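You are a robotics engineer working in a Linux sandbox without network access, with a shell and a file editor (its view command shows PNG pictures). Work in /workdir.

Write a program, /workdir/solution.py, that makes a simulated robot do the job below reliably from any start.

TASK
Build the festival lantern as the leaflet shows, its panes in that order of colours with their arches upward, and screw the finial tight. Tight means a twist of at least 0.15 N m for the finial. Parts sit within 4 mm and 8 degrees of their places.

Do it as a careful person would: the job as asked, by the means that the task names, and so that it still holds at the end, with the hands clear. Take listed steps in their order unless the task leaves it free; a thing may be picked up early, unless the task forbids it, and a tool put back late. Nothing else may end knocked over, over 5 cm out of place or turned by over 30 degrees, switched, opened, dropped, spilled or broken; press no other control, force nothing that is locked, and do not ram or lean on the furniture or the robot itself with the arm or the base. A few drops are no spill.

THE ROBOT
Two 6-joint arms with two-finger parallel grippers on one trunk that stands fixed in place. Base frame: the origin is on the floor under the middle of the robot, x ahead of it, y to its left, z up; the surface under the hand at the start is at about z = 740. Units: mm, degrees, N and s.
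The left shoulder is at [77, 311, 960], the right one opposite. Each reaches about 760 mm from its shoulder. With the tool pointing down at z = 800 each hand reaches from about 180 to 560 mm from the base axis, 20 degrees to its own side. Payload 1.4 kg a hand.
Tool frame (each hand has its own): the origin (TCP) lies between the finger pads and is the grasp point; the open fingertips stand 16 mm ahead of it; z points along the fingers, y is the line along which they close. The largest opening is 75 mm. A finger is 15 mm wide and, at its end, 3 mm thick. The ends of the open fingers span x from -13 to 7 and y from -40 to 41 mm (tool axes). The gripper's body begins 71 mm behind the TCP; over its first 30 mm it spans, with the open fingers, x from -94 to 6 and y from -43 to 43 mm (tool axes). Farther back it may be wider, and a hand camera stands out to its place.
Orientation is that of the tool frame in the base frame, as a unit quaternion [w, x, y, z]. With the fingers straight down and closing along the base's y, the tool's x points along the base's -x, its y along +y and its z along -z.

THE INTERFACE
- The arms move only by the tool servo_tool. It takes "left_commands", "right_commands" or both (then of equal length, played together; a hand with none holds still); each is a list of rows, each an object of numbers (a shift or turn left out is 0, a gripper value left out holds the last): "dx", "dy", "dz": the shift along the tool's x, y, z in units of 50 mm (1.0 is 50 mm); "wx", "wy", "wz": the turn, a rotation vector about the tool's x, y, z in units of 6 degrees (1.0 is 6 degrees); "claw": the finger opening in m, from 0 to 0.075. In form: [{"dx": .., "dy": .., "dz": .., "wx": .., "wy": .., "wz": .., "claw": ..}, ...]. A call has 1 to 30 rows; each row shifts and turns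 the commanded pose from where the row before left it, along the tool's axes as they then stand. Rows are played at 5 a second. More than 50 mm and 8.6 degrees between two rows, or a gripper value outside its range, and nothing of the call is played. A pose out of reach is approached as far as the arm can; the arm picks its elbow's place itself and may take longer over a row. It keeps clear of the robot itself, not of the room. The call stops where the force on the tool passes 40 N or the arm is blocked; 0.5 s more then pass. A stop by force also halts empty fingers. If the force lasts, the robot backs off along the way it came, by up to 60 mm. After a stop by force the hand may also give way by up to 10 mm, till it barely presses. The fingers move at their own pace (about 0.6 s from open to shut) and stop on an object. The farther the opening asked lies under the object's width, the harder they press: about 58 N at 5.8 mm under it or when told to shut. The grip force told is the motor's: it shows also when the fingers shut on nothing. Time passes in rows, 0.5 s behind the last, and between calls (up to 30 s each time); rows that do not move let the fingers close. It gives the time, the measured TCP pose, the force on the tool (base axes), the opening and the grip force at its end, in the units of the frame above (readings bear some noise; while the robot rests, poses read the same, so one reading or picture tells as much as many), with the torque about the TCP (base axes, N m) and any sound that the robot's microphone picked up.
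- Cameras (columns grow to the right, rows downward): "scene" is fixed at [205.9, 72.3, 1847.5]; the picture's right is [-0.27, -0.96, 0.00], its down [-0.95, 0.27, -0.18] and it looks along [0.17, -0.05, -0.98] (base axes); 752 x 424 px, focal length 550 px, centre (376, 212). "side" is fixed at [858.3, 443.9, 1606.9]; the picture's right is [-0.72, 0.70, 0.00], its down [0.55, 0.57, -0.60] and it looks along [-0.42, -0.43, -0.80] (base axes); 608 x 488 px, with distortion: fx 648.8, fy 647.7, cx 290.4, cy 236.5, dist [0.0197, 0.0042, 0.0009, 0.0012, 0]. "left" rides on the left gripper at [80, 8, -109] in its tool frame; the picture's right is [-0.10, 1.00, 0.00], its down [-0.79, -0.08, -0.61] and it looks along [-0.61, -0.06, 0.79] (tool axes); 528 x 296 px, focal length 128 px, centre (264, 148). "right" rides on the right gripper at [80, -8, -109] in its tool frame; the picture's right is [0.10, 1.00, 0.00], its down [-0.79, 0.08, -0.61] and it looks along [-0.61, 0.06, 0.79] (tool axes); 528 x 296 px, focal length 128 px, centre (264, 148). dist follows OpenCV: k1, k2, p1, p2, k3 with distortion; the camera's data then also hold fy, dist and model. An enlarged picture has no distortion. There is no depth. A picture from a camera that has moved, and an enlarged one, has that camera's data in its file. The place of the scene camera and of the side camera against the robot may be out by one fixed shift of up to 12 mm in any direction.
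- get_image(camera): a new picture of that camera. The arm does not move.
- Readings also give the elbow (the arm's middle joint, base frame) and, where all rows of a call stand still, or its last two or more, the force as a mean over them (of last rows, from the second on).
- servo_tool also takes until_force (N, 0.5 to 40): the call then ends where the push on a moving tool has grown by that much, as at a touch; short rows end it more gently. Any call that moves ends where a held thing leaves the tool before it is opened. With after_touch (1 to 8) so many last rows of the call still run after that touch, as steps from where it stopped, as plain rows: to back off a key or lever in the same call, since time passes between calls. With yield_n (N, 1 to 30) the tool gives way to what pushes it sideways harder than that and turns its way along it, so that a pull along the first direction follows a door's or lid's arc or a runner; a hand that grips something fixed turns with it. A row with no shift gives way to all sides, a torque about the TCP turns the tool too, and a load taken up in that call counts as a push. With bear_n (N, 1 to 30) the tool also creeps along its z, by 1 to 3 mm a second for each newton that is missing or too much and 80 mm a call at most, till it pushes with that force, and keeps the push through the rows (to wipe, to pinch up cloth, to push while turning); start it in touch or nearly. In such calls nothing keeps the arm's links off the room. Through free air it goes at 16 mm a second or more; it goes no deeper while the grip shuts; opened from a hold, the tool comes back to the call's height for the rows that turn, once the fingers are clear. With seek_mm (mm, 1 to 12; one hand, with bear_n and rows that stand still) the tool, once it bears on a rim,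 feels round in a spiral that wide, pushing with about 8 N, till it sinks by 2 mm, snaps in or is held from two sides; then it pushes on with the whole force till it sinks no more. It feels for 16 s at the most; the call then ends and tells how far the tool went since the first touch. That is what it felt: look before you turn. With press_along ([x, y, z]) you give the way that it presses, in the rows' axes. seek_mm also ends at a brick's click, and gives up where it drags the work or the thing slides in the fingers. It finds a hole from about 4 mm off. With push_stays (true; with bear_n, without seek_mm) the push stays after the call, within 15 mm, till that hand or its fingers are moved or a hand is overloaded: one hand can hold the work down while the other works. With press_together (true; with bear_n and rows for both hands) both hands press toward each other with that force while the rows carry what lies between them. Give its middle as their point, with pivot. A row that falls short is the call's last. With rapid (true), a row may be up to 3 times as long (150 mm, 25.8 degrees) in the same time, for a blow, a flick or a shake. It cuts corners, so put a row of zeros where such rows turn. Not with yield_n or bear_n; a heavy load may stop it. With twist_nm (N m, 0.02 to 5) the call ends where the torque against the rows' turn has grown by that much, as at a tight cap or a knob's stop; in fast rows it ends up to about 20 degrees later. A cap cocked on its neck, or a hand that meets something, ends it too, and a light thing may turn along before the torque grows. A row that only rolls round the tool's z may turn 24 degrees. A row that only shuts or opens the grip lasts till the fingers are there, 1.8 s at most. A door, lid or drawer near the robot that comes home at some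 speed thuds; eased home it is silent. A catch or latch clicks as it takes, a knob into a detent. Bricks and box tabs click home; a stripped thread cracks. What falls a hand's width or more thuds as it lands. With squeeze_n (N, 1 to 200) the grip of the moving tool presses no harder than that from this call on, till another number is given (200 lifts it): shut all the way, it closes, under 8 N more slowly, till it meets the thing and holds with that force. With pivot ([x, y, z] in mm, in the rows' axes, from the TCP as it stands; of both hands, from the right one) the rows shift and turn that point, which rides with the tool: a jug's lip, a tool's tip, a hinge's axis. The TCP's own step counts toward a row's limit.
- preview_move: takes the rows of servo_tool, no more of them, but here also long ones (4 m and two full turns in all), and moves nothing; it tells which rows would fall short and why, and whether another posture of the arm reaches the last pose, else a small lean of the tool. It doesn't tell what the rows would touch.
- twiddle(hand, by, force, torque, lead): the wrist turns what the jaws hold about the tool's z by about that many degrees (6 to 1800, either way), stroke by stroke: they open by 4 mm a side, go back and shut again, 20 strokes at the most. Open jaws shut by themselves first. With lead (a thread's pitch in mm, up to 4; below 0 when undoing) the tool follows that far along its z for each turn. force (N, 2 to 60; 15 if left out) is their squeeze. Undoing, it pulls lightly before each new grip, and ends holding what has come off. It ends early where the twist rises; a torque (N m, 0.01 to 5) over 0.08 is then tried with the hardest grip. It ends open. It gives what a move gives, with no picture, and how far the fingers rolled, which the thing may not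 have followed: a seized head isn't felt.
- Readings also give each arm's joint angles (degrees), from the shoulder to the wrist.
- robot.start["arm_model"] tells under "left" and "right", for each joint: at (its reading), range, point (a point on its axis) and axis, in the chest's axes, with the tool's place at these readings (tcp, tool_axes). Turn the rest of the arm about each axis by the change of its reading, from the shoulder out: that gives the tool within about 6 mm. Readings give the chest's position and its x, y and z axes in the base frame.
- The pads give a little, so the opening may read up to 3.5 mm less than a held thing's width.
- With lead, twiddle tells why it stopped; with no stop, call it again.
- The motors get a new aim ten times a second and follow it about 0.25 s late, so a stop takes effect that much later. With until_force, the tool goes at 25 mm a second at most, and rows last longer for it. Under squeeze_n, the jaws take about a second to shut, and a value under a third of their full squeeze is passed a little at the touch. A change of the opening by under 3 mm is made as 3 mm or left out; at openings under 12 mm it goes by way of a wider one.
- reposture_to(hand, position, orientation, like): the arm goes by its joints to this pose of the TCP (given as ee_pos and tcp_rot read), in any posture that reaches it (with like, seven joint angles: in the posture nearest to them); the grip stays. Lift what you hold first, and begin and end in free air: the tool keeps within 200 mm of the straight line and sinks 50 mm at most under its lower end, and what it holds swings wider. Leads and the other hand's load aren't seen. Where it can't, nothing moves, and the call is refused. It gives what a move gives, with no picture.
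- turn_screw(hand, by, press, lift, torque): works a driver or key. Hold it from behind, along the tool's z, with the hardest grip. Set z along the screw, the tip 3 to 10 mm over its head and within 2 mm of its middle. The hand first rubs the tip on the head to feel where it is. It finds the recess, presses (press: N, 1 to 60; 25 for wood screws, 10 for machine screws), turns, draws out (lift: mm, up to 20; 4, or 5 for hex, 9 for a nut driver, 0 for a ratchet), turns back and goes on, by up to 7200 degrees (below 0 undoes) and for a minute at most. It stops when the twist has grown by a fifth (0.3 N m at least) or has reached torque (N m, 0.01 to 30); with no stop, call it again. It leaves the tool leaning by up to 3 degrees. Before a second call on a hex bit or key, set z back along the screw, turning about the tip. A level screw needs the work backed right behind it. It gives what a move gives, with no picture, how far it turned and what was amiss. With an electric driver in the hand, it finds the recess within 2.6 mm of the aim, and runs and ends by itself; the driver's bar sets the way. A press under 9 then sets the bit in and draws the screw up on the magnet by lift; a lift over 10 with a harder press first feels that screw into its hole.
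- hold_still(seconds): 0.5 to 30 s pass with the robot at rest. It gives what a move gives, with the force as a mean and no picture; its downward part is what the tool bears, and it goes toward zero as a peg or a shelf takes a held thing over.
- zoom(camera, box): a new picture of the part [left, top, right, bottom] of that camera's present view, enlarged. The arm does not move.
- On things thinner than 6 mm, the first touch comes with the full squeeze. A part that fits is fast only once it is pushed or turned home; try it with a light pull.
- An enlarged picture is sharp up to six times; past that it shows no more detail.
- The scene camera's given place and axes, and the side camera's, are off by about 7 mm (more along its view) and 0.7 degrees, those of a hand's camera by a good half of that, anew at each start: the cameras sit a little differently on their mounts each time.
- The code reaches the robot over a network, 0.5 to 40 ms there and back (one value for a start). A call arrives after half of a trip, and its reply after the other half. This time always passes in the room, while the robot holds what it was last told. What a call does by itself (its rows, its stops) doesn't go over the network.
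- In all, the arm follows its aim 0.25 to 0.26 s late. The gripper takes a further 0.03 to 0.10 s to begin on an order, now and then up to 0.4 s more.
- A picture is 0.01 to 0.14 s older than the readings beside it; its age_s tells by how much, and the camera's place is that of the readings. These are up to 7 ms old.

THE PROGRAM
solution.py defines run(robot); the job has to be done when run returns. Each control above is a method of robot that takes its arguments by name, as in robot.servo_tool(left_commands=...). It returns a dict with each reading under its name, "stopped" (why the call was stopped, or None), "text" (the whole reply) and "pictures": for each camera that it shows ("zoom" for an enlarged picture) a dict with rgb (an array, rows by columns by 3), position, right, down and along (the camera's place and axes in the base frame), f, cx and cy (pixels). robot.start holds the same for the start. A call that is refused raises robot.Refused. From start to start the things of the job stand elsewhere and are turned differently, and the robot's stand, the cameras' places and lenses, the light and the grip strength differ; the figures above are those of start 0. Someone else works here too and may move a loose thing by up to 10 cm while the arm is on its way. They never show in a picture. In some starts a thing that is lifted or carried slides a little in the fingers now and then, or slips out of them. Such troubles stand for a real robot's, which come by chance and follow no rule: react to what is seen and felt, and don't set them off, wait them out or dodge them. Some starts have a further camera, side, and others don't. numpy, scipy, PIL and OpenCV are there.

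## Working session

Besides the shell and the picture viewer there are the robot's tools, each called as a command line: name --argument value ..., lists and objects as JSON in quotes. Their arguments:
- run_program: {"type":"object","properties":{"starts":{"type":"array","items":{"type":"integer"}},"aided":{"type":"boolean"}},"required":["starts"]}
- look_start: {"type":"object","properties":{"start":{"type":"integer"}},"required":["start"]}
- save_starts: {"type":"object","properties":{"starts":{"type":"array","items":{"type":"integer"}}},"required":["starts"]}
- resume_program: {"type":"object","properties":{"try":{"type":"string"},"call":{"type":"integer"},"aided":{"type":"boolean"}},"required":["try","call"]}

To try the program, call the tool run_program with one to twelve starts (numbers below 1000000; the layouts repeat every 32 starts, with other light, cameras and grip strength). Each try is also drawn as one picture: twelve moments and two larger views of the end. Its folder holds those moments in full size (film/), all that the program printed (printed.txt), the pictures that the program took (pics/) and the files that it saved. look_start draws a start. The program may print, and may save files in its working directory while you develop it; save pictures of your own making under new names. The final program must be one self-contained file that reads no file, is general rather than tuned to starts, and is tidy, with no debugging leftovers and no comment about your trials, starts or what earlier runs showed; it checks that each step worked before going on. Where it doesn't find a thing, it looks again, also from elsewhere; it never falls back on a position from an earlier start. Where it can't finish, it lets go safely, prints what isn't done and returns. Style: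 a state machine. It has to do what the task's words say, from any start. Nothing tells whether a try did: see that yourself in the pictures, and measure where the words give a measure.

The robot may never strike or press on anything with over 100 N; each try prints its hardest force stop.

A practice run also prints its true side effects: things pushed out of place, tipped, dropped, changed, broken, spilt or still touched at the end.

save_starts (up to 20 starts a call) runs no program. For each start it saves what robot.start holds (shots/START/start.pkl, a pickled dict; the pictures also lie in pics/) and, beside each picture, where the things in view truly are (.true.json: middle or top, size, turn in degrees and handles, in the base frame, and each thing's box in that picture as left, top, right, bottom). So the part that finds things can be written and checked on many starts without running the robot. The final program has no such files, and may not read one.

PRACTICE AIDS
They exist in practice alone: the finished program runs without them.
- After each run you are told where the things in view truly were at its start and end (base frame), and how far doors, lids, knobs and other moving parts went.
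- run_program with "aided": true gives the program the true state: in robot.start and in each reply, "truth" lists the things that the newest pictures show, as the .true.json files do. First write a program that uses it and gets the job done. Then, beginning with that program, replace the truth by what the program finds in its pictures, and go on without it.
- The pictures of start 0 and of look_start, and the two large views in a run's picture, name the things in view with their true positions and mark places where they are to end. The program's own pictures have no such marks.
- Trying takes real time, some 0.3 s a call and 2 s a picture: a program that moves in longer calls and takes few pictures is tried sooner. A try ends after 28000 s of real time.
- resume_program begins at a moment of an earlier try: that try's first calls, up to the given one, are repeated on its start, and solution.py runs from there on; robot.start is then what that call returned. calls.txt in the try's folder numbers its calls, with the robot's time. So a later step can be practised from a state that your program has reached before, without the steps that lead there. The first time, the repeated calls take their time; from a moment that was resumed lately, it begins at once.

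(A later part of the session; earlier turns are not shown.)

```bash
cd /workdir && ls && wc -l src/* && cat src/j_plan.py
```

```text
G.json
LP.pkl
__pycache__
a016.py
a016b.py
a017.py
a_fine.py
aft.py
build.sh
bundle.py
c006.pkl
c006.py
cams.pkl
ck.py
col_006.pkl
crop.py
dev.py
devlog.py
e1.py
e2.py
e3.py
e4.py
ed.py
errm.py
explib.py
fing.py
fingfit.py
fitlog.py
fs.py
h1.py
h2.py
h3.py
h4.py
holder.pkl
kin.py
kitfit.py
lab.py
learn.py
matc.py
mont.py
ov.py
pairs.py
pics
pix.py
plot.py
r0.py
rect.py
rel.py
rf.py
runs
s006.pkl
seg.py
shots
solution.py
solution_045_dev.py
src
src_034
src_043
src_045
src_048
st.py
start0
t1.py
t_bal.py
t_bel.py
t_bel2.py
t_cal.py
t_drop.py
t_far.py
t_find.py
t_k.py
t_lean.py
t_near.py
t_plan.py
t_stroke.py
t_surv.py
t_tips.py
table.txt
tile.py
tr.py
v
v.sh
x1.py
x2.py
x3.py
x4.py
x5.py
x6.py
x7.py
    22 src/a_head.py
   120 src/b2_colours.py
   118 src/b_geom.py
   154 src/c_solids.py
   197 src/d_vision.py
    84 src/e_kit.py
    56 src/f_linkage.py
   400 src/g_find.py
   272 src/h_arm.py
    78 src/i_room.py
   436 src/j_plan.py
   765 src/k_job.py
  2702 total


# ---------------------------------------------------------------------------- planning

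DOWN = np.diag([-1.0, 1.0, -1.0])   # fingers down, the camera toward the robot


@dataclasses.dataclass(frozen=True, eq=False)
class Grip:
    """A way to hold a part."""
    T: np.ndarray           # the tool's pose in the part's frame
    width: float
    cost: float
    squeeze: float = 30.0
    spare: float = 16.0     # how much wider than the part the fingers open to take it
    scrape: bool = False    # whether the fingertips have to touch the ground


def pinch(point, tilt, pad, spin=0):
    """The tool's pose that puts a place (x, z) of the pads on a point. A positive tilt lowers the camera's side."""
    rotation = turn([0, 0, spin]) @ DOWN @ turn([0, -tilt, 0])
    return pose(point - rotation @ [pad[0], 0, pad[1]], rotation)


@functools.cache
def grips_for(name):
    def fan(point, reach, width, tilts=range(-140, 141, 10), spin=0, cost=0.0, **more):
        point = point * UP if np.isscalar(point) else np.array(point)
        return [Grip(pinch(point, tilt, (0.8, reach), spin), width, cost + min(abs(tilt) / 45, 2) ** 2, **more)
                for tilt in tilts]

    if name in PANE_COLOURS:
        faces = [grip for aside, tilts in ((0, range(-30, 31, 10)), (8, range(25, 46, 5)), (14, range(40, 56, 5)))
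                 for grip in fan((0, aside, 79), 12, 4, tilts, 90, aside / 8, spare=14.0)]
        flat = [Grip(pinch((1.3 * side, 0, height), side * tilt, (6.7 if side * (tilt - 90) > 0 else -5.0, 16)), 47,
                     8 + abs(tilt - 90) / 20 + abs(height - 70) / 15, squeeze=25.0, spare=12.0, scrape=True)
                for side in (1, -1) for tilt in (45, 56, 62, 70, 80, 90, 105, 120, 135) for height in (70, 45, 20)]
        sides = [grip for height, tilts in ((76, range(-135, 136, 15)), (45, (-120, -90, -60, 60, 90, 120)), (15, (-120, -90, 90, 120)))
                 for grip in fan(height, 10, 47, tilts, cost=(76 - height) / 15, squeeze=25.0, spare=12.0)]
        return faces + sides + flat
    return {
        'holder': fan(11, 12, 46, spare=18.0),
        'candle': fan(22, 10, 38, spare=18.0),
        'pillar': fan(74, 6, 14.4) + [grip for height, width, cost in ((76, 14.4, 3), (56, 14.4, 4), (34, 14.4, 6), (20, 14.4, 10),
                                                                       (97, 7.8, 16), (5, 9, 18))
                                      for grip in fan(height, 13.5, width, range(-140, 141, 14), cost=cost)],
        'ring': [grip for spin in (90, 270) for grip in fan((58.4, 0, 7.5), 13.5, 25.2, range(-45, 46, 5), spin, squeeze=45.0)],
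        'dome': fan(63, 12, 17.6, range(-60, 61, 5), squeeze=45.0),
        'bead': fan(8.5, 12.5, 25.2, range(-140, 141, 5)),
        'finial': fan(9, 12.5, 25.5, range(-140, 141, 5), squeeze=40.0),
    }[name]


@functools.cache
def likenesses(name):
    """The turns about its own axis that leave a part looking the same."""
    return np.array([spun(angle) for angle in range(0, 360, 180 if name in PANE_COLOURS else 60 if name == 'ring' else 10)])


class Spot(Body):
    """Where a part rests or is to rest.

    mouth is how far it goes into what takes it, and play how far it can lie off the middle there.
    Each way lists shifts by which it can come and go. swivels tells that closing fingers can turn it to suit them.
    """

    def __init__(self, T, mouth=0.0, play=0.3, parent=None, ways=None, swivels=False):
        super().__init__('spot', (), T, parent)
        self.mouth, self.play, self.slot, self.swivels = mouth, play, ways is not None, swivels
        self.ways = ways or [[(mouth + 3) * UP, (mouth + 20) * UP]]

    def manners(self, grip, held):
        """The manners to take or leave a part here in a grip: (its offset while held, the fingers' opening, a cost)."""
        opening = grip.width + grip.spare
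        if self.slot and self.parent:   # a hand that leans inward reaches a farther slot
            leans = (0, 6, 10, 14, 18) if grip.width < 10 else ()
            return [(pose(rotation=turn([0, -lean, 0])), opening, lean / 2 + 5 * (lean > 0)) for lean in leans]
        manners = [(np.eye(4), opening, 0)]
        if not self.mouth:
            manners += [(pose(height * self.world[2, :3]), grip.width + 8, 8 + 2 * height) for height in (0, 2, 5)[:1 + 2 * held]]
        pad = pose(carry(grip.T, PADS[:3, 3]), self.world[:3, :3].T)
        for skew in (-46, -23, 23, 46) if self.swivels else ():
            span = (grip.width + 22 * abs(math.sin(math.radians(skew)))) / math.cos(math.radians(skew))
            manners.append((pad @ spun(skew) @ inverse(pad), span + 10, 6 + abs(skew) / 4))
        return manners

    def nearest(self, part):
        """The pose in which a part sits here that is nearest to the one it has."""
        return min(self.world @ likenesses(part.name), key=lambda T: apart(T, part.world)[1])

    def holds(self, part):
        """Whether a part sits here."""
        return (self.mouth > 0 and norm(part.world[:3, 3] - self.world[:3, 3]) < 3.5 + self.play
                and angle_between(part.world[:3, 2], self.world[:3, 2]) < (6 if self.slot else 4))


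@dataclasses.dataclass(frozen=True, eq=False)
class Stance:
    """How a hand holds a part at a spot."""
    arm: Arm
    grip: Grip
    spot: Spot
    offset: np.ndarray      # the part's pose in the spot's frame
    opening: float          # how wide the fingers open there
    way: list               # the shifts by which it comes and goes
    home: np.ndarray        # the last shift of the hand, which stands a leaning pane upright
    back: np.ndarray        # the shift by which the open hand comes and goes
    cost: float

    @property
    def seat(self):
        return self.spot.world @ self.offset

    @property
    def tool(self):
        return self.seat @ self.grip.T


def free_stands(room, part):
    """The stands that would take a part."""
    stands = PILLAR_STANDS if part.name == 'pillar' else PANE_STANDS if part.name in PANE_COLOURS else []
    others = np.concatenate([carry(other.world, other.skin) for other in room.parts if other is not part])
    return [Spot(T, 12) for T in stands if np.linalg.norm(others - T[:3, 3] - 12 * UP, axis=1).min() > 6 + part.half_width]


class Planner:
    """Finds hands, grips and stances for one part, among the other things as they stand."""

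    def __init__(self, room, arms, part, lenient=False):
        """A lenient planner uses up the reserve that a strict one leaves for how things truly turn out."""
        self.room, self.arms, self.part = room, arms, part
        self.least_margin, self.least_room = (1.5, -0.7) if lenient else (3.5, 0.5)
        self.obstacles = room.obstacles(part)

    def reachable(self, arm, grip, spot):
        """The stances that the ground and the joints allow, with the cost of their postures; the cheapest first."""
        found = []
        for (offset, opening, extra), way in itertools.product(spot.manners(grip, arm.load is self.part), spot.ways):
            offsets = offset @ likenesses(self.part.name)
            corners = carry_each(spot.world @ offsets @ grip.T, hand_corners(opening))
            offsets = offsets[(corners[..., 2] - ground(corners)).min(1) > self.least_room - 0.2]
            if not len(offsets):
                continue
            tools = spot.world @ offsets @ grip.T
            home = carry(grip.T, PADS[:3, 3])[2] * (spot.world - spot.world @ offset)[:3, 2] * spot.slot
            shifts = [home, home] + way + [8 * UP] * bool(home.any())
            poses, backs = np.repeat(tools[None], len(shifts), 0), 32 * unit(UP - tools[:, :3, 2])
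            poses[..., :3, 3] += np.array(shifts)[:, None]
            poses[1, :, :3, 3] += backs
            joints = arm.joints_for(poses)
            margin = arm.margin(joints).min(0)
            bend = np.abs(joints[0, :, 4] - 90)     # at 90 degrees two of the wrist's axes fall in line
            cost = extra + 30 / np.maximum(margin, 1) + (bend / 45) ** 2 + (bend / 45) ** 8 / 1.5 + (joints[0, :, 5] / 90) ** 2
            for T in self.room.mishaps:
                cost += 7 * ((np.abs(tools[:, :3, 3] - T[:3, 3]).max(1) < 45) & ((tools[:, :3, :3] * T[:3, :3]).sum((1, 2)) > 2.93))
            found += [(Stance(arm, grip, spot, offsets[i], opening, way, home, backs[i], cost[i]), joints[:, i])
                      for i in np.flatnonzero(margin > self.least_margin)]
        return sorted(found, key=lambda each: each[0].cost)

    def crowding(self, stance, joints):
        """The cost of how near to other things a stance brings the hand."""
        shut, wide = round(stance.grip.width), round(stance.opening)
        checks = [(joints[0], wide), (joints[0], shut), (joints[1], wide)] + [(posture, shut) for posture in joints[2:]]
        least = Room.FAR
        for posture, gap in checks:
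            below, around = self.room.clearance(stance.arm, posture, [Bulk.of_hand(gap)], self.obstacles)
            least = min(least, around)
            if min(below + 0.2, least) < self.least_room:
                return np.inf
        return 60 / (least + 1.5) - 60 / (Room.FAR + 1.5)

    def stance(self, arm, grip, spot, limit=np.inf):
        """The cheapest stance of a hand with a grip at a spot; None if there is none under the limit."""
        best = None
        for stance, joints in self.reachable(arm, grip, spot)[:14]:
            if stance.cost >= limit:
                break
            cost = stance.cost + self.crowding(stance, joints)
            if cost < limit:
                best, limit = dataclasses.replace(stance, cost=cost), cost
        return best

    def holds(self, spot):
        """The best stance at a spot for each hand and grip that has one."""
        stances = [self.stance(arm, grip, spot) for arm in self.arms for grip in grips_for(self.part.name)]
        return sorted(filter(None, stances), key=lambda stance: stance.cost + stance.grip.cost)

    def takes(self, spot):
        """The holds in which the part can be taken from a spot."""
        return [hold for hold in self.holds(spot) if not (hold.grip.scrape and spot.mouth)]

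    def link(self, holds, spot, limit=np.inf):
        """The cheapest way to have the part at a spot in one of these holds, as (cost, hold, stance at the spot)."""
        best = (limit, None, None)
        for hold in holds:
            cost = hold.cost + hold.grip.cost
            other = self.stance(hold.arm, hold.grip, spot, best[0] - cost)
            if other:
                best = (cost + other.cost, hold, other)
        return best

    def unhandiness(self, places):
        """How far places on the table are from where both hands work best."""
        return np.abs(places[..., 1]) / 6 + np.abs(places[..., :2] @ self.arms[0].board[0, :2] + self.arms[0].board[0, 3] - 390)

    def rests(self, as_it_lies=False):
        """Free spots where the part can be set down, the handiest first: level, or else tilted as it lies now."""
        part, stands = self.part, free_stands(self.room, self.part)
        obstacles, places = KDTree(self.obstacles[:, :2]), np.mgrid[-170:110:20, -560:400:20].reshape(2, -1).T
        around = places[:, None] + part.radius * np.array([(-1, -1), (-1, 1), (1, -1), (1, 1)])
        free, chosen = obstacles.query(places)[0] - part.radius, []
        even = (np.ptp(ground(around), axis=1) == 0) & (free > 12 - 0.5 * part.radius)
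        for place in places[even][np.argsort((self.unhandiness(places) - 2 * np.minimum(free, 60))[even])]:
            if len(chosen) < 6 and all(norm(place - other) > 60 for other in chosen):
                chosen.append(place)
        rotations = [] if stands else [UPRIGHT]
        if part.world[2, 2] < 0.5 and part.name not in ('ring', 'dome'):
            on_edge = part.name in PANE_COLOURS and abs(part.world[2, 0]) < 0.85
            sides = [LYING, LYING @ turn([0, 0, 90])] if on_edge else [LYING]
            rotations += [turn([0, 0, angle]) @ side for side in sides for angle in range(0, 360, 30)]
        if as_it_lies:
            stands, rotations = [], [turn([0, 0, angle]) @ part.world[:3, :3] for angle in range(0, 360, 30)]
        poses = [part.resting(place, rotation) for place in chosen for rotation in rotations]
        return stands + [Spot(T) for T in poses if obstacles.query(carry(T, part.skin[::3])[:, :2])[0].min() > 12]

    def transfer(self, takes, goal, direct=True):
        """The next move that brings the part to its goal, at once or by way of a rest: (cost, take, put)."""
        best = self.link(takes, goal) if direct else (np.inf, None, None)
        source = self.part.world
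        puts = self.holds(goal) if takes and best[0] > DETOUR else []
        for rest in self.rests() if puts else []:
            if apart(rest.T, source)[0] > 25 or angle_between(rest.T[:3, 2], source[:3, 2]) > 15:
                more, onward, _ = self.link(puts, rest, best[0] - DETOUR / 2 - takes[0].cost)
                cost, take, put = self.link(takes, rest, best[0] - DETOUR / 2 - more) if onward else (0, None, None)
                if take and cost + more + DETOUR / 2 < best[0]:
                    best = (cost + more + DETOUR / 2, take, put)
        return best

    def next_move(self, takes, goal, direct=True):
        """As transfer; where that finds no way, a move toward a stand, or at least to a handier rest."""
        best = self.transfer(takes, goal, direct)
        if takes and not best[1] and self.part.world[2, 2] < 0.9:
            for stand in free_stands(self.room, self.part)[:3]:
                cost, take, put = self.transfer(takes, stand)
                best = min(best, (cost + 2 * DETOUR, take, put), key=lambda move: move[0])
        for as_it_lies in (False, True):
            for rest in self.rests(as_it_lies) if takes and not best[1] else []:
                cost, take, put = self.link(takes, rest, best[0] - 4 * DETOUR)
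                if take and apart(rest.T, self.part.world)[0] > 40:
                    best = (cost + 4 * DETOUR, take, put)
        return best

    def nudges(self):
        """Pushes that shut fingers can give the resting part: (arm, the tool's pose at the start, its shift, the outcome)."""
        part, obstacles, bulks = self.part, KDTree(self.obstacles), [Bulk.of_hand(0)]
        skin = carry(part.world, part.skin)
        leeway = min(3.0, obstacles.query(skin[::3])[0].min()) - 1
        for arm in self.arms * 1200:
            along = polar(1, heading(part.world[:3, 2]) + 90 * RANDOM.integers(4) + RANDOM.uniform(-25, 25))
            aside = (skin - part.centre) @ np.cross(UP, along)
            band = skin[np.abs(aside - 0.75 * RANDOM.choice(aside)) < 4]
            contact, length = band[(band @ along).argmin()], RANDOM.uniform(20, 75)
            tips = contact + np.outer(np.linspace(-14, length - 6, 5), along)
            tips[:, 2] = ground(tips).max() + 0.5
            azimuth = heading(contact - carry(arm.foot, arm.linkage.root)) + RANDOM.uniform(-60, 60)
            rotation = turn([0, 0, azimuth]) @ DOWN @ turn([0, -RANDOM.uniform(0, 60), 0]) @ turn([0, 0, RANDOM.normal(0, 45)])
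            lowest = (hand_corners(0)[:4] @ rotation[2]).min()
            tools = poses_of(tips - (rotation @ [0.8, 0, 16]) * [1, 1, 0] - lowest * UP, rotation)
            joints = arm.joints_for(np.r_[[shifted(tools[0], 32 * unit(UP - rotation[:, 2]))], tools])
            if arm.margin(joints).min() < 4 or contact[2] < tips[0, 2] - 1:
                continue
            poses = pushed(part, contact, length * along)
            if heights(part, poses).min() < -1.5 or obstacles.query(carry_each(poses, part.skin[::3]))[0].min() < leeway:
                continue
            around = [np.r_[self.obstacles, skin]] * 2 + [self.obstacles] * 4
            rooms = (self.room.clearance(arm, posture, bulks, points) for posture, points in zip(joints, around))
            if all(below > 0 and beside > 2 for below, beside in rooms):
                yield arm, tools[0], tips[-1] - tips[0], part.resting(carry(poses[-1], part.middle), poses[-1, :3, :3])

    def best_nudge(self):
        """The push after which the part is easiest to take, or None."""
        def merit(nudge):
            spot, place = Spot(nudge[-1]), carry(nudge[-1], self.part.middle)
            off_mat = np.maximum(np.r_[MAT_LOW - place[:2], place[:2] - MAT_HIGH] + 30, 0).max()
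            free = np.linalg.norm(self.obstacles[:, :2] - place[:2], axis=1).min()
            return 40 * math.sqrt(len(self.holds(spot))) + min(free, 80) - self.unhandiness(place) / 3 - 2 * off_mat

        return max(itertools.islice(self.nudges(), 30), key=merit, default=None)


def pushed(part, contact, shift):
    """The poses through which a resting part slides when a point of it is pushed by a level shift."""
    poses, spread_of_weight = [part.world], 0.55 * part.radius
    for k in range(8):
        centre = carry(poses[-1], part.middle)
        lever = np.cross(UP, contact + shift * k / 8 - centre) / spread_of_weight
        step = np.linalg.solve(np.eye(3) + np.outer(lever, lever), shift / 8)
        poses.append(spun(math.degrees(lever @ step / spread_of_weight), centre + step) @ pose(-centre) @ poses[-1])
    return np.array(poses[1:])


DETOUR = 32.0       # from this cost on, a rest on the way is considered
ELBOW_ROOM = 140.0  # how far the two arms keep apart, from middle to middle
STROKE_OPENING = 42 # how wide the fingers are when they swing back round the finial


def hand_corners(opening):
    """The corners of a hand that meet the ground first, in the tool's frame."""
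    corners = (6.7, opening / 2 + 2.7, 16), (-5, opening / 2 + 2.7, 16), (-98, opening / 2 + 27, -50), (108, 25, -102), (108, 25, -140)
    return np.array([(x, side * y, z) for x, y, z in corners for side in (1, -1)])


def raised(arm, joints, height):
    """The joint angles that put the hand so much higher, leaning outward no more than its reach asks; or None."""
    T = shifted(arm.pose_at(joints), height * UP)
    axis = unit(np.cross(T[:3, 3] - carry(arm.foot, arm.linkage.root), UP))
    options = arm.joints_for(np.array([pose(T[:3, 3], turn(axis * lean) @ T[:3, :3]) for lean in range(0, 70, 2)]))
    enough = np.flatnonzero(arm.margin(options) >= min(5.0, arm.margin(joints)))
    return options[enough[0]] if len(enough) else None


def divided(arm, a, b, pace):
    """Joint angles from a to b, so close that the hand moves no more than pace from one to the next."""
    poses = [arm.pose_at(joints) for joints in np.linspace(a, b, 7)]
    fastest = max(max(far, 4.2 * angle) for far, angle in map(apart, poses, poses[1:]))
    return list(np.linspace(a, b, math.ceil(6 * fastest / pace + 1e-6) + 1)[1:])


def route(room, arm, goal, gap):
    """A free way for an arm to these joint angles: up, across and down, as a list of joint angles for each row."""
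    bulks = [Bulk.of_hand(round(gap))] + ([Bulk.of_load(arm.load)] if arm.load else [])
    obstacles = room.obstacles()

    def clearance(joints):
        return min(room.clearance(arm, joints, bulks, obstacles))

    def ladder(foot):
        rungs = [(foot, clearance(foot))]
        for height in range(20, 260, 20):
            rung = raised(arm, foot, height)
            if rung is None or np.abs(rung - rungs[-1][0]).max() > 30 or clearance(rung) < min(rungs[0][1] - 1.5, 1.0):
                break
            rungs.append((rung, clearance(rung)))
        return rungs

    def grope(rungs):
        """Carries a ladder on by small steps, each to where there is most room."""
        def merit(rung):
            return rung[1] + 0.3 * arm.pose_at(rung[0])[2, 3] + min(arm.margin(rung[0]), 8)

        for _ in range(24):
            last, room_left = rungs[-1]
            steps = last + RANDOM.normal(0, [0.4, 0.5, 0.8, 1.0, 1.0, 1.0], (24, 6)) * np.clip(room_left / 6, 0.8, 2.5)
            steps = [(joints, clearance(joints)) for joints in steps[arm.margin(steps) > min(3, arm.margin(last))]]
            rungs.append(max(steps + rungs[-1:], key=merit))
        return rungs

    def crossing(up, down, need):
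        for i, j in sorted(itertools.product(range(len(up)), range(len(down))), key=sum):
            across = divided(arm, up[i][0], down[j][0], 10.0) if min(up[i][1], down[j][1]) >= need else None
            if across is not None and all(clearance(across[k]) >= need for k in np.argsort(np.arange(len(across)) * 0.618 % 1)):
                legs = [(a[0], b[0], min(a[1], b[1])) for rungs in (up[:i + 1], down[j::-1]) for a, b in zip(rungs, rungs[1:])]
                way = [divided(arm, a, b, np.clip(1.5 * room_left, 7, 22)) for a, b, room_left in legs]
                way.insert(i, [up[i][0]] + divided(arm, up[i][0], down[j][0], 1.5 * need + 5) + [down[j][0]])
                return sum(way, [])
        return None

    ladders = ladder(arm.joints), ladder(goal)
    for need, groping in (15, False), (8, False), (3, False), (12, True), (3, False):
        way = crossing(*(map(grope, ladders) if groping else ladders), need)
        if way:
            return way
    room.mishaps.append(arm.pose_at(goal))
    raise Setback(f'no free way for the {arm.side} arm')


def lookout(room, arm, worker):
    """Joint angles from which an arm's camera sees the lantern, clear of the arm that works there; or None."""
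    home = heading(carry(arm.foot, arm.linkage.root))
    bulks, obstacles = [Bulk.of_hand(75)], room.obstacles()
    for far, aside, tilt in itertools.product((320, 370, 430), (15, 0, 30, 45, 60), (25, 15, 35)):
        azimuth = home - aside * arm.outward
        rotation = turn([0, 0, azimuth + 180]) @ DOWN @ turn([0, -tilt, 0])
        joints = arm.joints_for(pose(polar(far, azimuth, 260) - rotation @ arm.eye.body.T[:3, 3], rotation))
        if (arm.margin(joints) > 5 and arm.distance([joints], worker) > ELBOW_ROOM + 30
                and min(room.clearance(arm, joints, bulks, obstacles)) > 20):
            return joints
    return None


def viewpoints(room, arm, part):
    """Joint angles for up to two looks at a resting part, from sides that differ."""
    target, scene = part.centre, room.scene(part)
    marks = target + np.array([polar(0.6 * part.radius, angle) for angle in range(0, 360, 45)] + [np.zeros(3)])
    home = heading(carry(arm.foot, arm.linkage.root) - target)
    options = []
    for aside, (rise, tilt), far in itertools.product(range(-75, 76, 25), ((70, 5), (55, 15), (55, 30), (42, 30), (42, 45)),
                                                      (0, 60, 140)):
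        direction = polar(math.cos(math.radians(rise)), home + aside, math.sin(math.radians(rise)))
        eye = target + (160 + part.radius + far) * direction
        rotation = turn([0, 0, home + aside + 180]) @ DOWN @ turn([0, -tilt, 0])
        joints = arm.joints_for(pose(eye - rotation @ arm.eye.body.T[:3, 3], rotation))
        if arm.margin(joints) > 6:
            clear = cast(scene, eye, unit(marks - eye))[0] > np.linalg.norm(marks - eye, axis=1) - 22
            options.append((clear.mean() - far / 400 - abs(abs(aside) - 35) / 300 - abs(rise - 50) / 300 + 0.15 * RANDOM.random(), direction, joints))
    bulks, obstacles, chosen = [Bulk.of_hand(75)], room.obstacles(), []
    for _, direction, joints in sorted(options, key=lambda option: -option[0]):
        if (len(chosen) < 2 and all(angle_between(direction, other) > 28 for other, _ in chosen)
                and min(room.clearance(arm, joints, bulks, obstacles)) > 20):
            chosen.append((direction, joints))
    return [joints for _, joints in chosen]


def swing_range(room, arm, centre, hold, push):
    """How far a hand can swing to either side about the upright through a point, where it has this hold and push."""
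    bulks, obstacles, ends = [Bulk.of_hand(STROKE_OPENING)], room.obstacles(), []
    for sense in (-1, 1):
        ends.append(0)
        for angle in range(0, 67, 6):
            joints = arm.joints_for(spun(sense * angle, centre) @ hold)
            if (arm.margin(joints) < 6 or arm.margin(joints + arm.lead(joints, push)) < 4
                    or min(room.clearance(arm, joints, bulks, obstacles)) < 2):
                break
            ends[-1] = sense * angle
    return ends


def best_strokes(room, arms, centre, push):
    """The hand and the hold that can turn the finial farthest in one stroke, and the two ends of that stroke."""
    options = []
    for arm, tilt in itertools.product(arms, (50, 45, 55, 40, 60, 65)):
        outward = heading(centre - carry(arm.foot, arm.linkage.root))
        hold = spun(outward) @ pinch(10 * UP, tilt, (0.8, 12.5))
        low, high = swing_range(room, arm, centre, hold, push)
        options.append((min(high - low, 120) - abs(tilt - 50) - 3 * arms.index(arm), arm, hold, low, high))
    return max(options, key=lambda option: option[0])[1:]
```

```bash
cd /workdir && sed -n 1,420p src/k_job.py
```

```text
# ---------------------------------------------------------------------------- the job

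class State(enum.Enum):
    (SURVEY, CHOOSE, EXAMINE, PLAN, FETCH, CARRY, FIT, RELEASE, CHECK, THREAD, TUG, REACH, REGRIP, RUN_DOWN, TIGHTEN,
     RECOVER, SEARCH, NUDGE, FINISH, GIVE_UP, END) = range(21)


@dataclasses.dataclass(eq=False)
class Step:
    """What the leaflet asks for at one spot, and the part that sits there."""
    name: str
    spot: Spot
    part: Part = None
    delays: int = 0     # how often it has been left for later

    @property
    def turn(self):
        """Sorts the steps as the leaflet does, and among pillars or panes puts those last that have been left."""
        kind = 'pane' if self.name in PANE_COLOURS else self.name
        return ('holder', 'candle', 'pillar', 'pane', 'ring', 'dome', 'bead', 'finial').index(kind), self.delays


def leaflet(room, shoulder):
    """The steps in the leaflet's order. Among pillars and among panes, those farthest from a shoulder come first."""
    def far_first(steps):
        return sorted(steps, key=lambda step: -norm(step.spot.T[:2, 3] - shoulder[:2]))

    base, kit = room.base, {part.name: part for part in room.parts}
    pillars = [Step('pillar', Spot(pose(polar(SOCKET_RADIUS, angle, FLOOR_Z)), 12, 0.2, base)) for angle in range(30, 360, 60)]
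    panes = [Step(PANE_COLOURS[angle // 60 % 3], Spot(spun(angle, polar(SLOT_RADIUS, angle, FLOOR_Z)), 12, 0.4, base,
                                                      [[15 * UP, polar(aside, angle, 19)] for aside in (18, -18)]))
             for angle in range(0, 360, 60)]
    return [Step('holder', Spot(pose(FLOOR_Z * UP), 4.4, 0.5, base)),
            Step('candle', Spot(pose(8 * UP), 8, 0.5, kit['holder'])),
            *far_first(pillars), *far_first(panes),
            Step('ring', Spot(pose(106 * UP), 16, 1.5, base)),
            Step('dome', Spot(pose(5 * UP), 7, 1.2, kit['ring'])),
            Step('bead', Spot(pose(68 * UP), 22, 0.4, kit['dome'])),
            Step('finial', Spot(pose(88.6 * UP), 0, 0.3, kit['dome']))]


class Job:
    LOOSE = ('dome', 'ring', 'candle', 'holder', 'bead', 'finial')
    PATIENCE = 14   # how many setbacks one step may have
    SEATED = 82.5   # the finial's height on the dome when it is down on the bead
    TIGHT = 0.24    # N m: what the leaflet asks for, and a share for the joints' friction
    LIGHT_PUSH, FIRM_PUSH = 6.0, 22.0   # N: they keep the dome from turning along with the finial
    LOOSE_HOLD = 3.0    # N: in this squeeze a pane can swing upright between the pads
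    SEEMING_LEAN = 0.007    # how far an upright pillar seems to lean toward the camera right over it
    SEAT_PUSH = 2.0     # N: it keeps a pillar down in its socket while the fingers let go

    def __init__(self, robot):
        self.robot = robot
        self.arms = [Arm(robot, side) for side in ('left', 'right')]
        self.overhead = Eye(robot, 'scene')
        self.room = self.steps = self.step = self.part = None
        self.arm = self.witness = None          # the arm that works, and the other one if it looks on
        self.take = self.put = self.asides = None
        self.doubtful, self.blanks = [], []     # parts that have to be looked for, and places where one was not found
        self.setbacks = self.misfits = self.progress = 0
        self.hold = self.ends = None            # how the hand holds the finial, and how far it can swing round it
        self.angle, self.trim, self.heights, self.dragged = 0.0, np.zeros(3), [], False

    def run(self, state=State.SURVEY):
        last_resort = {State.GIVE_UP: State.FINISH, State.FINISH: State.END}
        while state is not State.END:
            if self.setbacks > self.PATIENCE and state not in last_resort:
                state = State.GIVE_UP
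            try:
                state = getattr(self, state.name.lower())()
            except (Setback, self.robot.Refused, ArithmeticError, ValueError) as setback:
                print(f'Setback: {setback}')
                self.setbacks += 1
                state = last_resort.get(state, State.RECOVER)

    # looking

    def scene(self, *without):
        return self.room.scene(*without) + [body for arm in self.arms for body in (arm.tool, arm.eye.body)]

    def onlookers(self, arm, point):
        """The arms whose cameras have a near view of a point: this one, and the other if it watches the lantern."""
        return [arm] + [self.witness] * (self.witness not in (None, arm) and norm(point[:2]) < 130)

    def observe(self, arm, focus, radius, parts=None, coarse=False, wobble=1.0):
        """Looks through the hands' cameras, and corrects the poses of the hands and of some parts."""
        parts, base = parts or {}, self.room.base
        doubt, scene, onlookers = arm.doubt(wobble), self.scene(), self.onlookers(arm, focus)
        marks = self.room.fixtures + [part for part in self.room.parts if part.steady and part not in parts]
        views = [arm.eye.look()] + [each.eye.zoom(focus, radius) for each in onlookers]
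        pixels = math.sqrt(np.trace(doubt[:3, :3])) + 3 * math.sqrt(np.trace(doubt[3:, 3:]))
        Match(views[:1], scene, {arm.tool: doubt}, [each for each in (24, 16, 10, 6) if each < 3 * pixels] + [4], marks)
        if coarse:
            Match(views[1:], scene, parts, [20, 14, 9], list(parts), 4.0)
        match = Match(views[:1], scene, {base: [1, 1, 0.01, 0.01, 0.01, 1]}, [4], [base])
        if match.support()[1] < 0.6 and sum(len(edges.index) for edges in match.edges) > 10:
            blame(views[0], scene, marks, {base: [15, 15, 0.01, 0.01, 0.01, 8], arm.tool: [5, 5, 5, 1, 1, 1]})
        free = {arm.tool: doubt, base: [0.5, 0.5, 0.01, 0.01, 0.01, 0.3], **parts}
        free.update({each.tool: [0.2, 0.2, 0.2, 0.04, 0.04, 0.04] for each in onlookers[1:]})
        match = Match(views, scene, free, [7, 5, 4], marks + list(parts))
        arm.learn(arm.tool.T, match.doubt(arm.tool))
        return views, match

    def calibrate(self, arm):
        """Finds where a hand's camera sits, from the fingertips, and gets a first idea of the arm's faults."""
        for place, tilt, swing in (((370, 200, 960), 25, 0), ((400, 130, 930), 35, 25), ((380, 200, 920), 15, -20)):
            self.travel(arm, self.posture(arm, place, tilt, swing), 50)
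            if arm.ready or arm.find_fingertips():
                self.observe(arm, np.zeros(3), 110)
        if not arm.ready:
            raise Setback(f'the {arm.side} camera does not show the fingers')

    def sight(self, part, shift):
        """Looks at a resting part that may be off by so much."""
        if part.steady:
            doubt = part.doubt((0.25, 0.25, 0.1), 0.6, about=np.zeros(3))
        elif part.perched:
            doubt = part.doubt((shift, shift, 0.4), 0.6, 1.5)
        else:
            doubt = part.doubt((shift, shift, 0.25), 0.15, 2 * shift)
        views, match = self.observe(self.arm, part.centre, part.radius + 22 + 3 * shift, {part: doubt}, shift >= 3)
        others = self.scene(part)
        if belied(part, views[1], others) if part.steady else not borne_out(part, match, views[1:], others):
            raise Setback(f'the {part.name} is not where it was')

    def watch(self, wobble=1.0):
        """Looks at the part in the hand, and at what it goes onto. Gives its shift from its seat."""
        arm, part, bearer, before = self.arm, self.part, self.put.spot.parent, self.part.T
        onlookers, near = self.onlookers(arm, part.centre), norm(part.world[:3, 3] - self.put.seat[:3, 3]) < 60
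        parts = {part: part.doubt_in_hand(1.2 * len(onlookers))}
        while isinstance(bearer, Part) and near:
            parts[bearer] = bearer.doubt((0.7, 0.7, 0.1), 0.1)
            bearer = bearer.parent
        _, match = self.observe(arm, part.world[:3, 3], max(40, 0.8 * part.radius + 15), parts, wobble=wobble)
        if not arm.grips(self.put.grip.width, np.inf):
            raise Setback(f'the {part.name} has left the fingers')
        faint = part.name == 'bead' or (self.put.grip.width < 10 and len(onlookers) == 1)   # white on white, or edge on
        if not faint and (match.support(part)[1] < 0.6 or part.slide_from(before) > 2):
            views = [each.eye.zoom(part.centre, part.radius + 25) for each in onlookers]
            if not find_in_hand(views, part, self.scene(part), before):
                part.T = before
                if near and (self.put.spot.mouth or self.put.spot.parent):
                    self.misfits += 1
                    raise Setback(f'the {part.name} is not to be seen in the hand')
            if part.slide_from(before) > 7:
                raise Setback(f'the {part.name} has slid in the fingers')
        return part.world[:3, 3] - self.put.seat[:3, 3]

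    def lift(self):
        """How high the highest point of the held part's foot is over its seat."""
        height = self.watch(2)[2]
        return height + self.part.half_width * norm(np.cross(self.part.world[:3, 2], self.put.seat[:3, 2]))

    def take_stock(self, view):
        """Notes the parts that a view does not show where they ought to be, as far as a hand can still get at them."""
        roofed = any(step.part for step in self.steps if step.name == 'ring')
        for part in self.room.parts:
            covered = (roofed and part.parent) or any(other.parent is part for other in self.room.parts)
            if not covered and part not in self.doubtful + [self.part] and belied(part, view, self.scene(part)):
                self.doubtful.append(part)

    def overview(self):
        """Enlarged pictures of the table from above, with the arms out of the way."""
        for arm in self.arms:
            self.park(arm)
        self.overhead.look()
        middles = (-40, 230), (-40, -60), (-40, -350), (190, -350), (190, 150), (-40, -560)
        return [self.overhead.zoom((x, y, 20), 215) for x, y in middles]

    def vantages(self):
        """Further sets of pictures of the table, from the hands' cameras in one place after another."""
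        for arm, place in itertools.product(self.arms[::-1], ((430, 130, 1020), (450, 400, 1000), (300, 150, 1020))):
            self.employ(arm)
            self.travel(arm, self.posture(arm, place, 15), 75)
            self.observe(arm, np.zeros(3), 110, wobble=3)
            x, y, _ = arm.eye.body.world[:3, 3]
            yield [arm.eye.zoom((x + ahead, y + aside, 0), 130) for ahead in (20, 220) for aside in (-110, 110)]

    def locate(self, part, overview):
        """Searches the whole table for a part."""
        ruled_out = [a for a, b in itertools.combinations(self.blanks, 2) if norm(a - b) < 15]
        for views in itertools.chain([overview], self.vantages()):
            if find_part(views, part, self.scene(part), ruled_out):
                return
        self.blanks = []
        self.setbacks += 4
        raise Setback(f'the {part.name} is not to be seen')

    # moving

    def posture(self, arm, place, tilt, swing=0):
        """The joint angles for a place in the robot's frame (on the arm's own side), with the hand tilted outward."""
        place = np.multiply(place, [1, arm.outward, 1])
        rotation = turn([0, 0, heading(place - arm.linkage.root) - swing * arm.outward]) @ DOWN @ turn([0, -tilt, 0])
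        return arm.linkage.solve(pose(place, rotation)) + arm.faults[:6]

    def partner(self, arm):
        return self.arms[arm is self.arms[0]]

    def travel(self, arm, joints, gap=None):
        way = route(self.room, arm, joints, arm.gap if gap is None else max(gap, arm.gap))
        if arm is self.arm and self.witness and arm.distance(way, self.witness) < ELBOW_ROOM:
            self.park(self.witness)
        arm.follow(way, gap)

    def park(self, arm):
        joints = self.posture(arm, (190, 500, 1000), 0)
        if arm is self.witness:
            self.witness = None
        if np.abs(joints - arm.joints).max() > 6:
            self.travel(arm, joints)

    def employ(self, arm):
        """Makes an arm the one that works."""
        for each in self.arms:
            if not each.ready:
                self.park(self.partner(each))
                self.calibrate(each)
        if arm is not self.arm:
            self.park(self.partner(arm))
            self.arm, self.witness = arm, None

    def post_witness(self):
        """Brings the other hand's camera to where it sees the work from the side."""
        other = self.partner(self.arm)
        joints = None if self.witness else lookout(self.room, other, self.arm)
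        if joints is not None:
            self.travel(other, joints, 75)
            for wobble in (3, 1):
                self.observe(other, np.zeros(3), 110, wobble=wobble)
            self.witness = other

    def bring(self, shift, free=True, push=0.0):
        """Moves the held part to a shift from its seat. The hand turns only where that is worth it."""
        arm, goal = self.arm, shifted(self.put.seat, shift)
        turned = goal @ inverse(self.part.T)
        if not free or apart(goal, self.part.world)[1] < 0.8 or arm.line(turned, 4)[1]:
            turned = shifted(arm.tool.T, (goal - self.part.world)[:3, 3])
        arm.glide(turned, 4, free, push)

    def steer(self, shift, within):
        """Brings the held part to a shift from its seat, and corrects it by sight."""
        off = np.zeros(3)
        for k in range(7):
            self.bring(shift + 0.3 * off * (k > 1))
            off = self.watch(2) - shift
            if norm(off[:2]) < within and abs(off[2]) < 2:
                break

    def restance(self, stance, spot, grip=None):
        stance = Planner(self.room, self.arms, self.part, True).stance(stance.arm, grip or stance.grip, spot)
        if not stance:
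            raise Setback(f'the hand has no room for the {self.part.name}')
        return stance

    def source(self, part):
        """The spot that a part is taken from."""
        spot = self.step.spot
        if norm(part.world[:3, 3] - spot.world[:3, 3]) < spot.mouth + 5:
            return Spot(part.world, spot.mouth, ways=spot.ways if spot.slot else None)
        standing = part.name in PANE_COLOURS + ('pillar',) and part.world[2, 2] > 0.9
        return Spot(part.world, 12 * standing, swivels=part.name == 'pillar' and abs(part.world[2, 2]) < 0.5)

    def holding(self):
        """The grip as it truly is."""
        return dataclasses.replace(self.put.grip, T=inverse(self.part.T))

    def book(self, spot):
        """Notes that the part sits at a spot."""
        part = self.part
        part.T = spot.nearest(part)
        doubt = part.doubt((spot.play, spot.play, 0.1), 2 if part.name in PANE_COLOURS else 0.15, 1, np.zeros(3))
        views, _ = self.observe(self.arm, part.centre, part.radius + 20, {part: doubt})
        part.steady, part.known, part.perched = True, True, False
        part.attach(spot.parent)
        for step in self.steps:
            if step.spot is spot:
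                step.part = part
        self.take_stock(views[0])

    def unbook(self, part):
        """Notes that it is no longer sure where a part is."""
        part.attach(None)
        part.steady = part.known = False
        for step in self.steps:
            if step.part is part:
                step.part = None

    def open_spots(self, part):
        """The spots in the lantern and the stands that would take a part."""
        return [step.spot for step in self.steps if step.name == part.name and not step.part] + free_stands(self.room, part)

    # the states

    def survey(self):
        eye, seen = self.overhead, self.overhead.body.T
        eye.body.T = inverse(find_board(eye.look(), 749)) @ seen
        self.settle_board(seen)
        views = self.overview()
        Match([eye.wide], self.room.scene(), {eye.body: [25, 25, 25, 1.5, 1.5, 1.5]}, [14, 8, 5])
        Match(views, self.room.scene(), {eye.body: [10, 10, 10, 0.6, 0.6, 0.6]}, [6, 4])
        self.settle_board(seen)
        for T in PANE_STANDS:
            panes = [Part(colour, T, True) for colour in PANE_COLOURS]
            self.room.parts.append(max(panes, key=lambda pane: evidence(views[:1], pane, self.room.fixtures)[0]))
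        loose = [Part(name) for name in self.LOOSE]
        for part in loose:
            if find_part(views, part, self.scene()):
                self.room.parts.append(part)
        for part in loose:
            if part not in self.room.parts:
                self.locate(part, [])
                self.room.parts.append(part)
        self.steps = leaflet(self.room, carry(self.arms[0].foot, self.arms[0].linkage.root))
        return State.CHOOSE

    def settle_board(self, seen):
        board = seen @ inverse(self.overhead.body.T)
        board = spun(heading(board[:3, 0]), board[:3, 3])
        self.room = Room(board, find_leaflet(self.overhead.wide))
        self.room.parts = [Part('pillar', T, True) for T in PILLAR_STANDS]
        for arm in self.arms:
            arm.board = board
            arm.locate()

    def choose(self):
        if self.doubtful:
            self.part = self.doubtful.pop(0)
            return State.EXAMINE
        done = sum(step.part is not None for step in self.steps)
        if done > self.progress:
            self.progress, self.setbacks = done, max(0, self.setbacks - 5)
        step = min((step for step in self.steps if step.part is None), key=lambda step: step.turn, default=None)
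        if step is not self.step:
            self.step, self.part, self.take, self.misfits = step, None, None, 0
            self.asides, self.room.mishaps = itertools.cycle((0, 0, 1.2, -1.2, 2.2, -2.2)), []
        return State.PLAN if step else State.FINISH

    def examine(self):
        """Works out from two sides how the part lies."""
        part, views = self.part, []
        self.unbook(part)
        place = part.centre
        arms = sorted(self.arms, key=lambda arm: norm(carry(arm.foot, arm.linkage.root) - place) - 70 * (arm is self.arm))
        arm, posts = max(((arm, viewpoints(self.room, arm, part)) for arm in arms), key=lambda pair: len(pair[1]))
        self.employ(arm)
        for joints in sorted(posts, key=lambda joints: np.abs(joints - arm.joints).max()):
            self.travel(arm, joints)
            wide, near, *_ = self.observe(arm, place, part.radius + 32, wobble=2)[0]
            self.take_stock(wide)
            views.append(near.kept())
        spots = [spot for spot in self.open_spots(part) if norm(carry(spot.world, part.middle) - place) < 45]
        if not (views and find_near(views, part, self.room.scene(part), spots)):
            self.blanks.append(place)
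            self.setbacks += 1
            return State.SEARCH
        part.known, self.blanks = True, []
        for spot in spots:
            if spot.holds(part):
                self.book(spot)
        if part.name == self.step.name == 'finial' and norm((part.world - self.step.spot.world)[:3, 3] * [2, 2, 1]) < 9:
            part.attach(self.step.spot.parent)
            return State.REACH
        return State.CHOOSE

    def plan(self):
        goal = self.step.spot
        if self.arm and self.arm.load:
            held = dataclasses.replace(self.put, grip=self.holding(), cost=0.0)
            _, _, put = Planner(self.room, self.arms, self.part, True).next_move([held], goal, self.misfits < 2)
            if not put:
                raise Setback(f'the {self.part.name} cannot be put anywhere as it is held')
            self.put = put
            return State.CARRY
        used = [step.part for step in self.steps]
        parts = sorted((part for part in self.room.parts if part.name == self.step.name and part not in used),
                       key=lambda part: part.known + part.steady * (1000 + part.T[0, 3] + 0.1 * part.T[1, 3]))
        if not parts[0].known:
            self.part = parts[0]
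            return State.EXAMINE
        best = (np.inf, None, None)
        for k, part in enumerate(part for part in parts if part.known):
            if best[1] and (k > 1 or not self.part.steady):
                break
            for part.T in part.guises():
                planner = Planner(self.room, self.arms, part)
                move = planner.next_move(planner.takes(self.source(part)), goal)
                if move[0] < best[0] - 1:
                    best, self.part, guise = move, part, part.T
        if best[0] > 3 * DETOUR:
            self.step.delays += 1
            if self.step.delays == 1:
                return State.CHOOSE
        if not best[1]:
            self.part = parts[0]
            return State.NUDGE
        _, self.take, self.put = best
        self.part.T, self.misfits = guise, 0
        return State.FETCH

    def fetch(self):
        arm, part, grip, self.hold = self.take.arm, self.part, self.take.grip, None
        self.employ(arm)
        near = arm.joints_for(shifted(self.take.tool, self.take.back))
        above = raised(arm, near, 40)
        self.travel(arm, near if above is None else above, self.take.opening)
        self.sight(part, 5 if part.steady else 3)
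        take = self.take = self.restance(self.take, self.source(part))
        self.travel(arm, arm.joints_for(shifted(take.tool, take.back)))
        hold = take.offset @ grip.T
        self.sight(part, 1.5)
        for _ in range(6):
            arm.glide(part.world @ hold)
            self.sight(part, 1)
            off = to_step(inverse(part.world @ hold) @ arm.tool.T)
            if abs(off[1]) < 0.8 and norm(off[:3]) < 1.8:
                break
        if grip.scrape:
```

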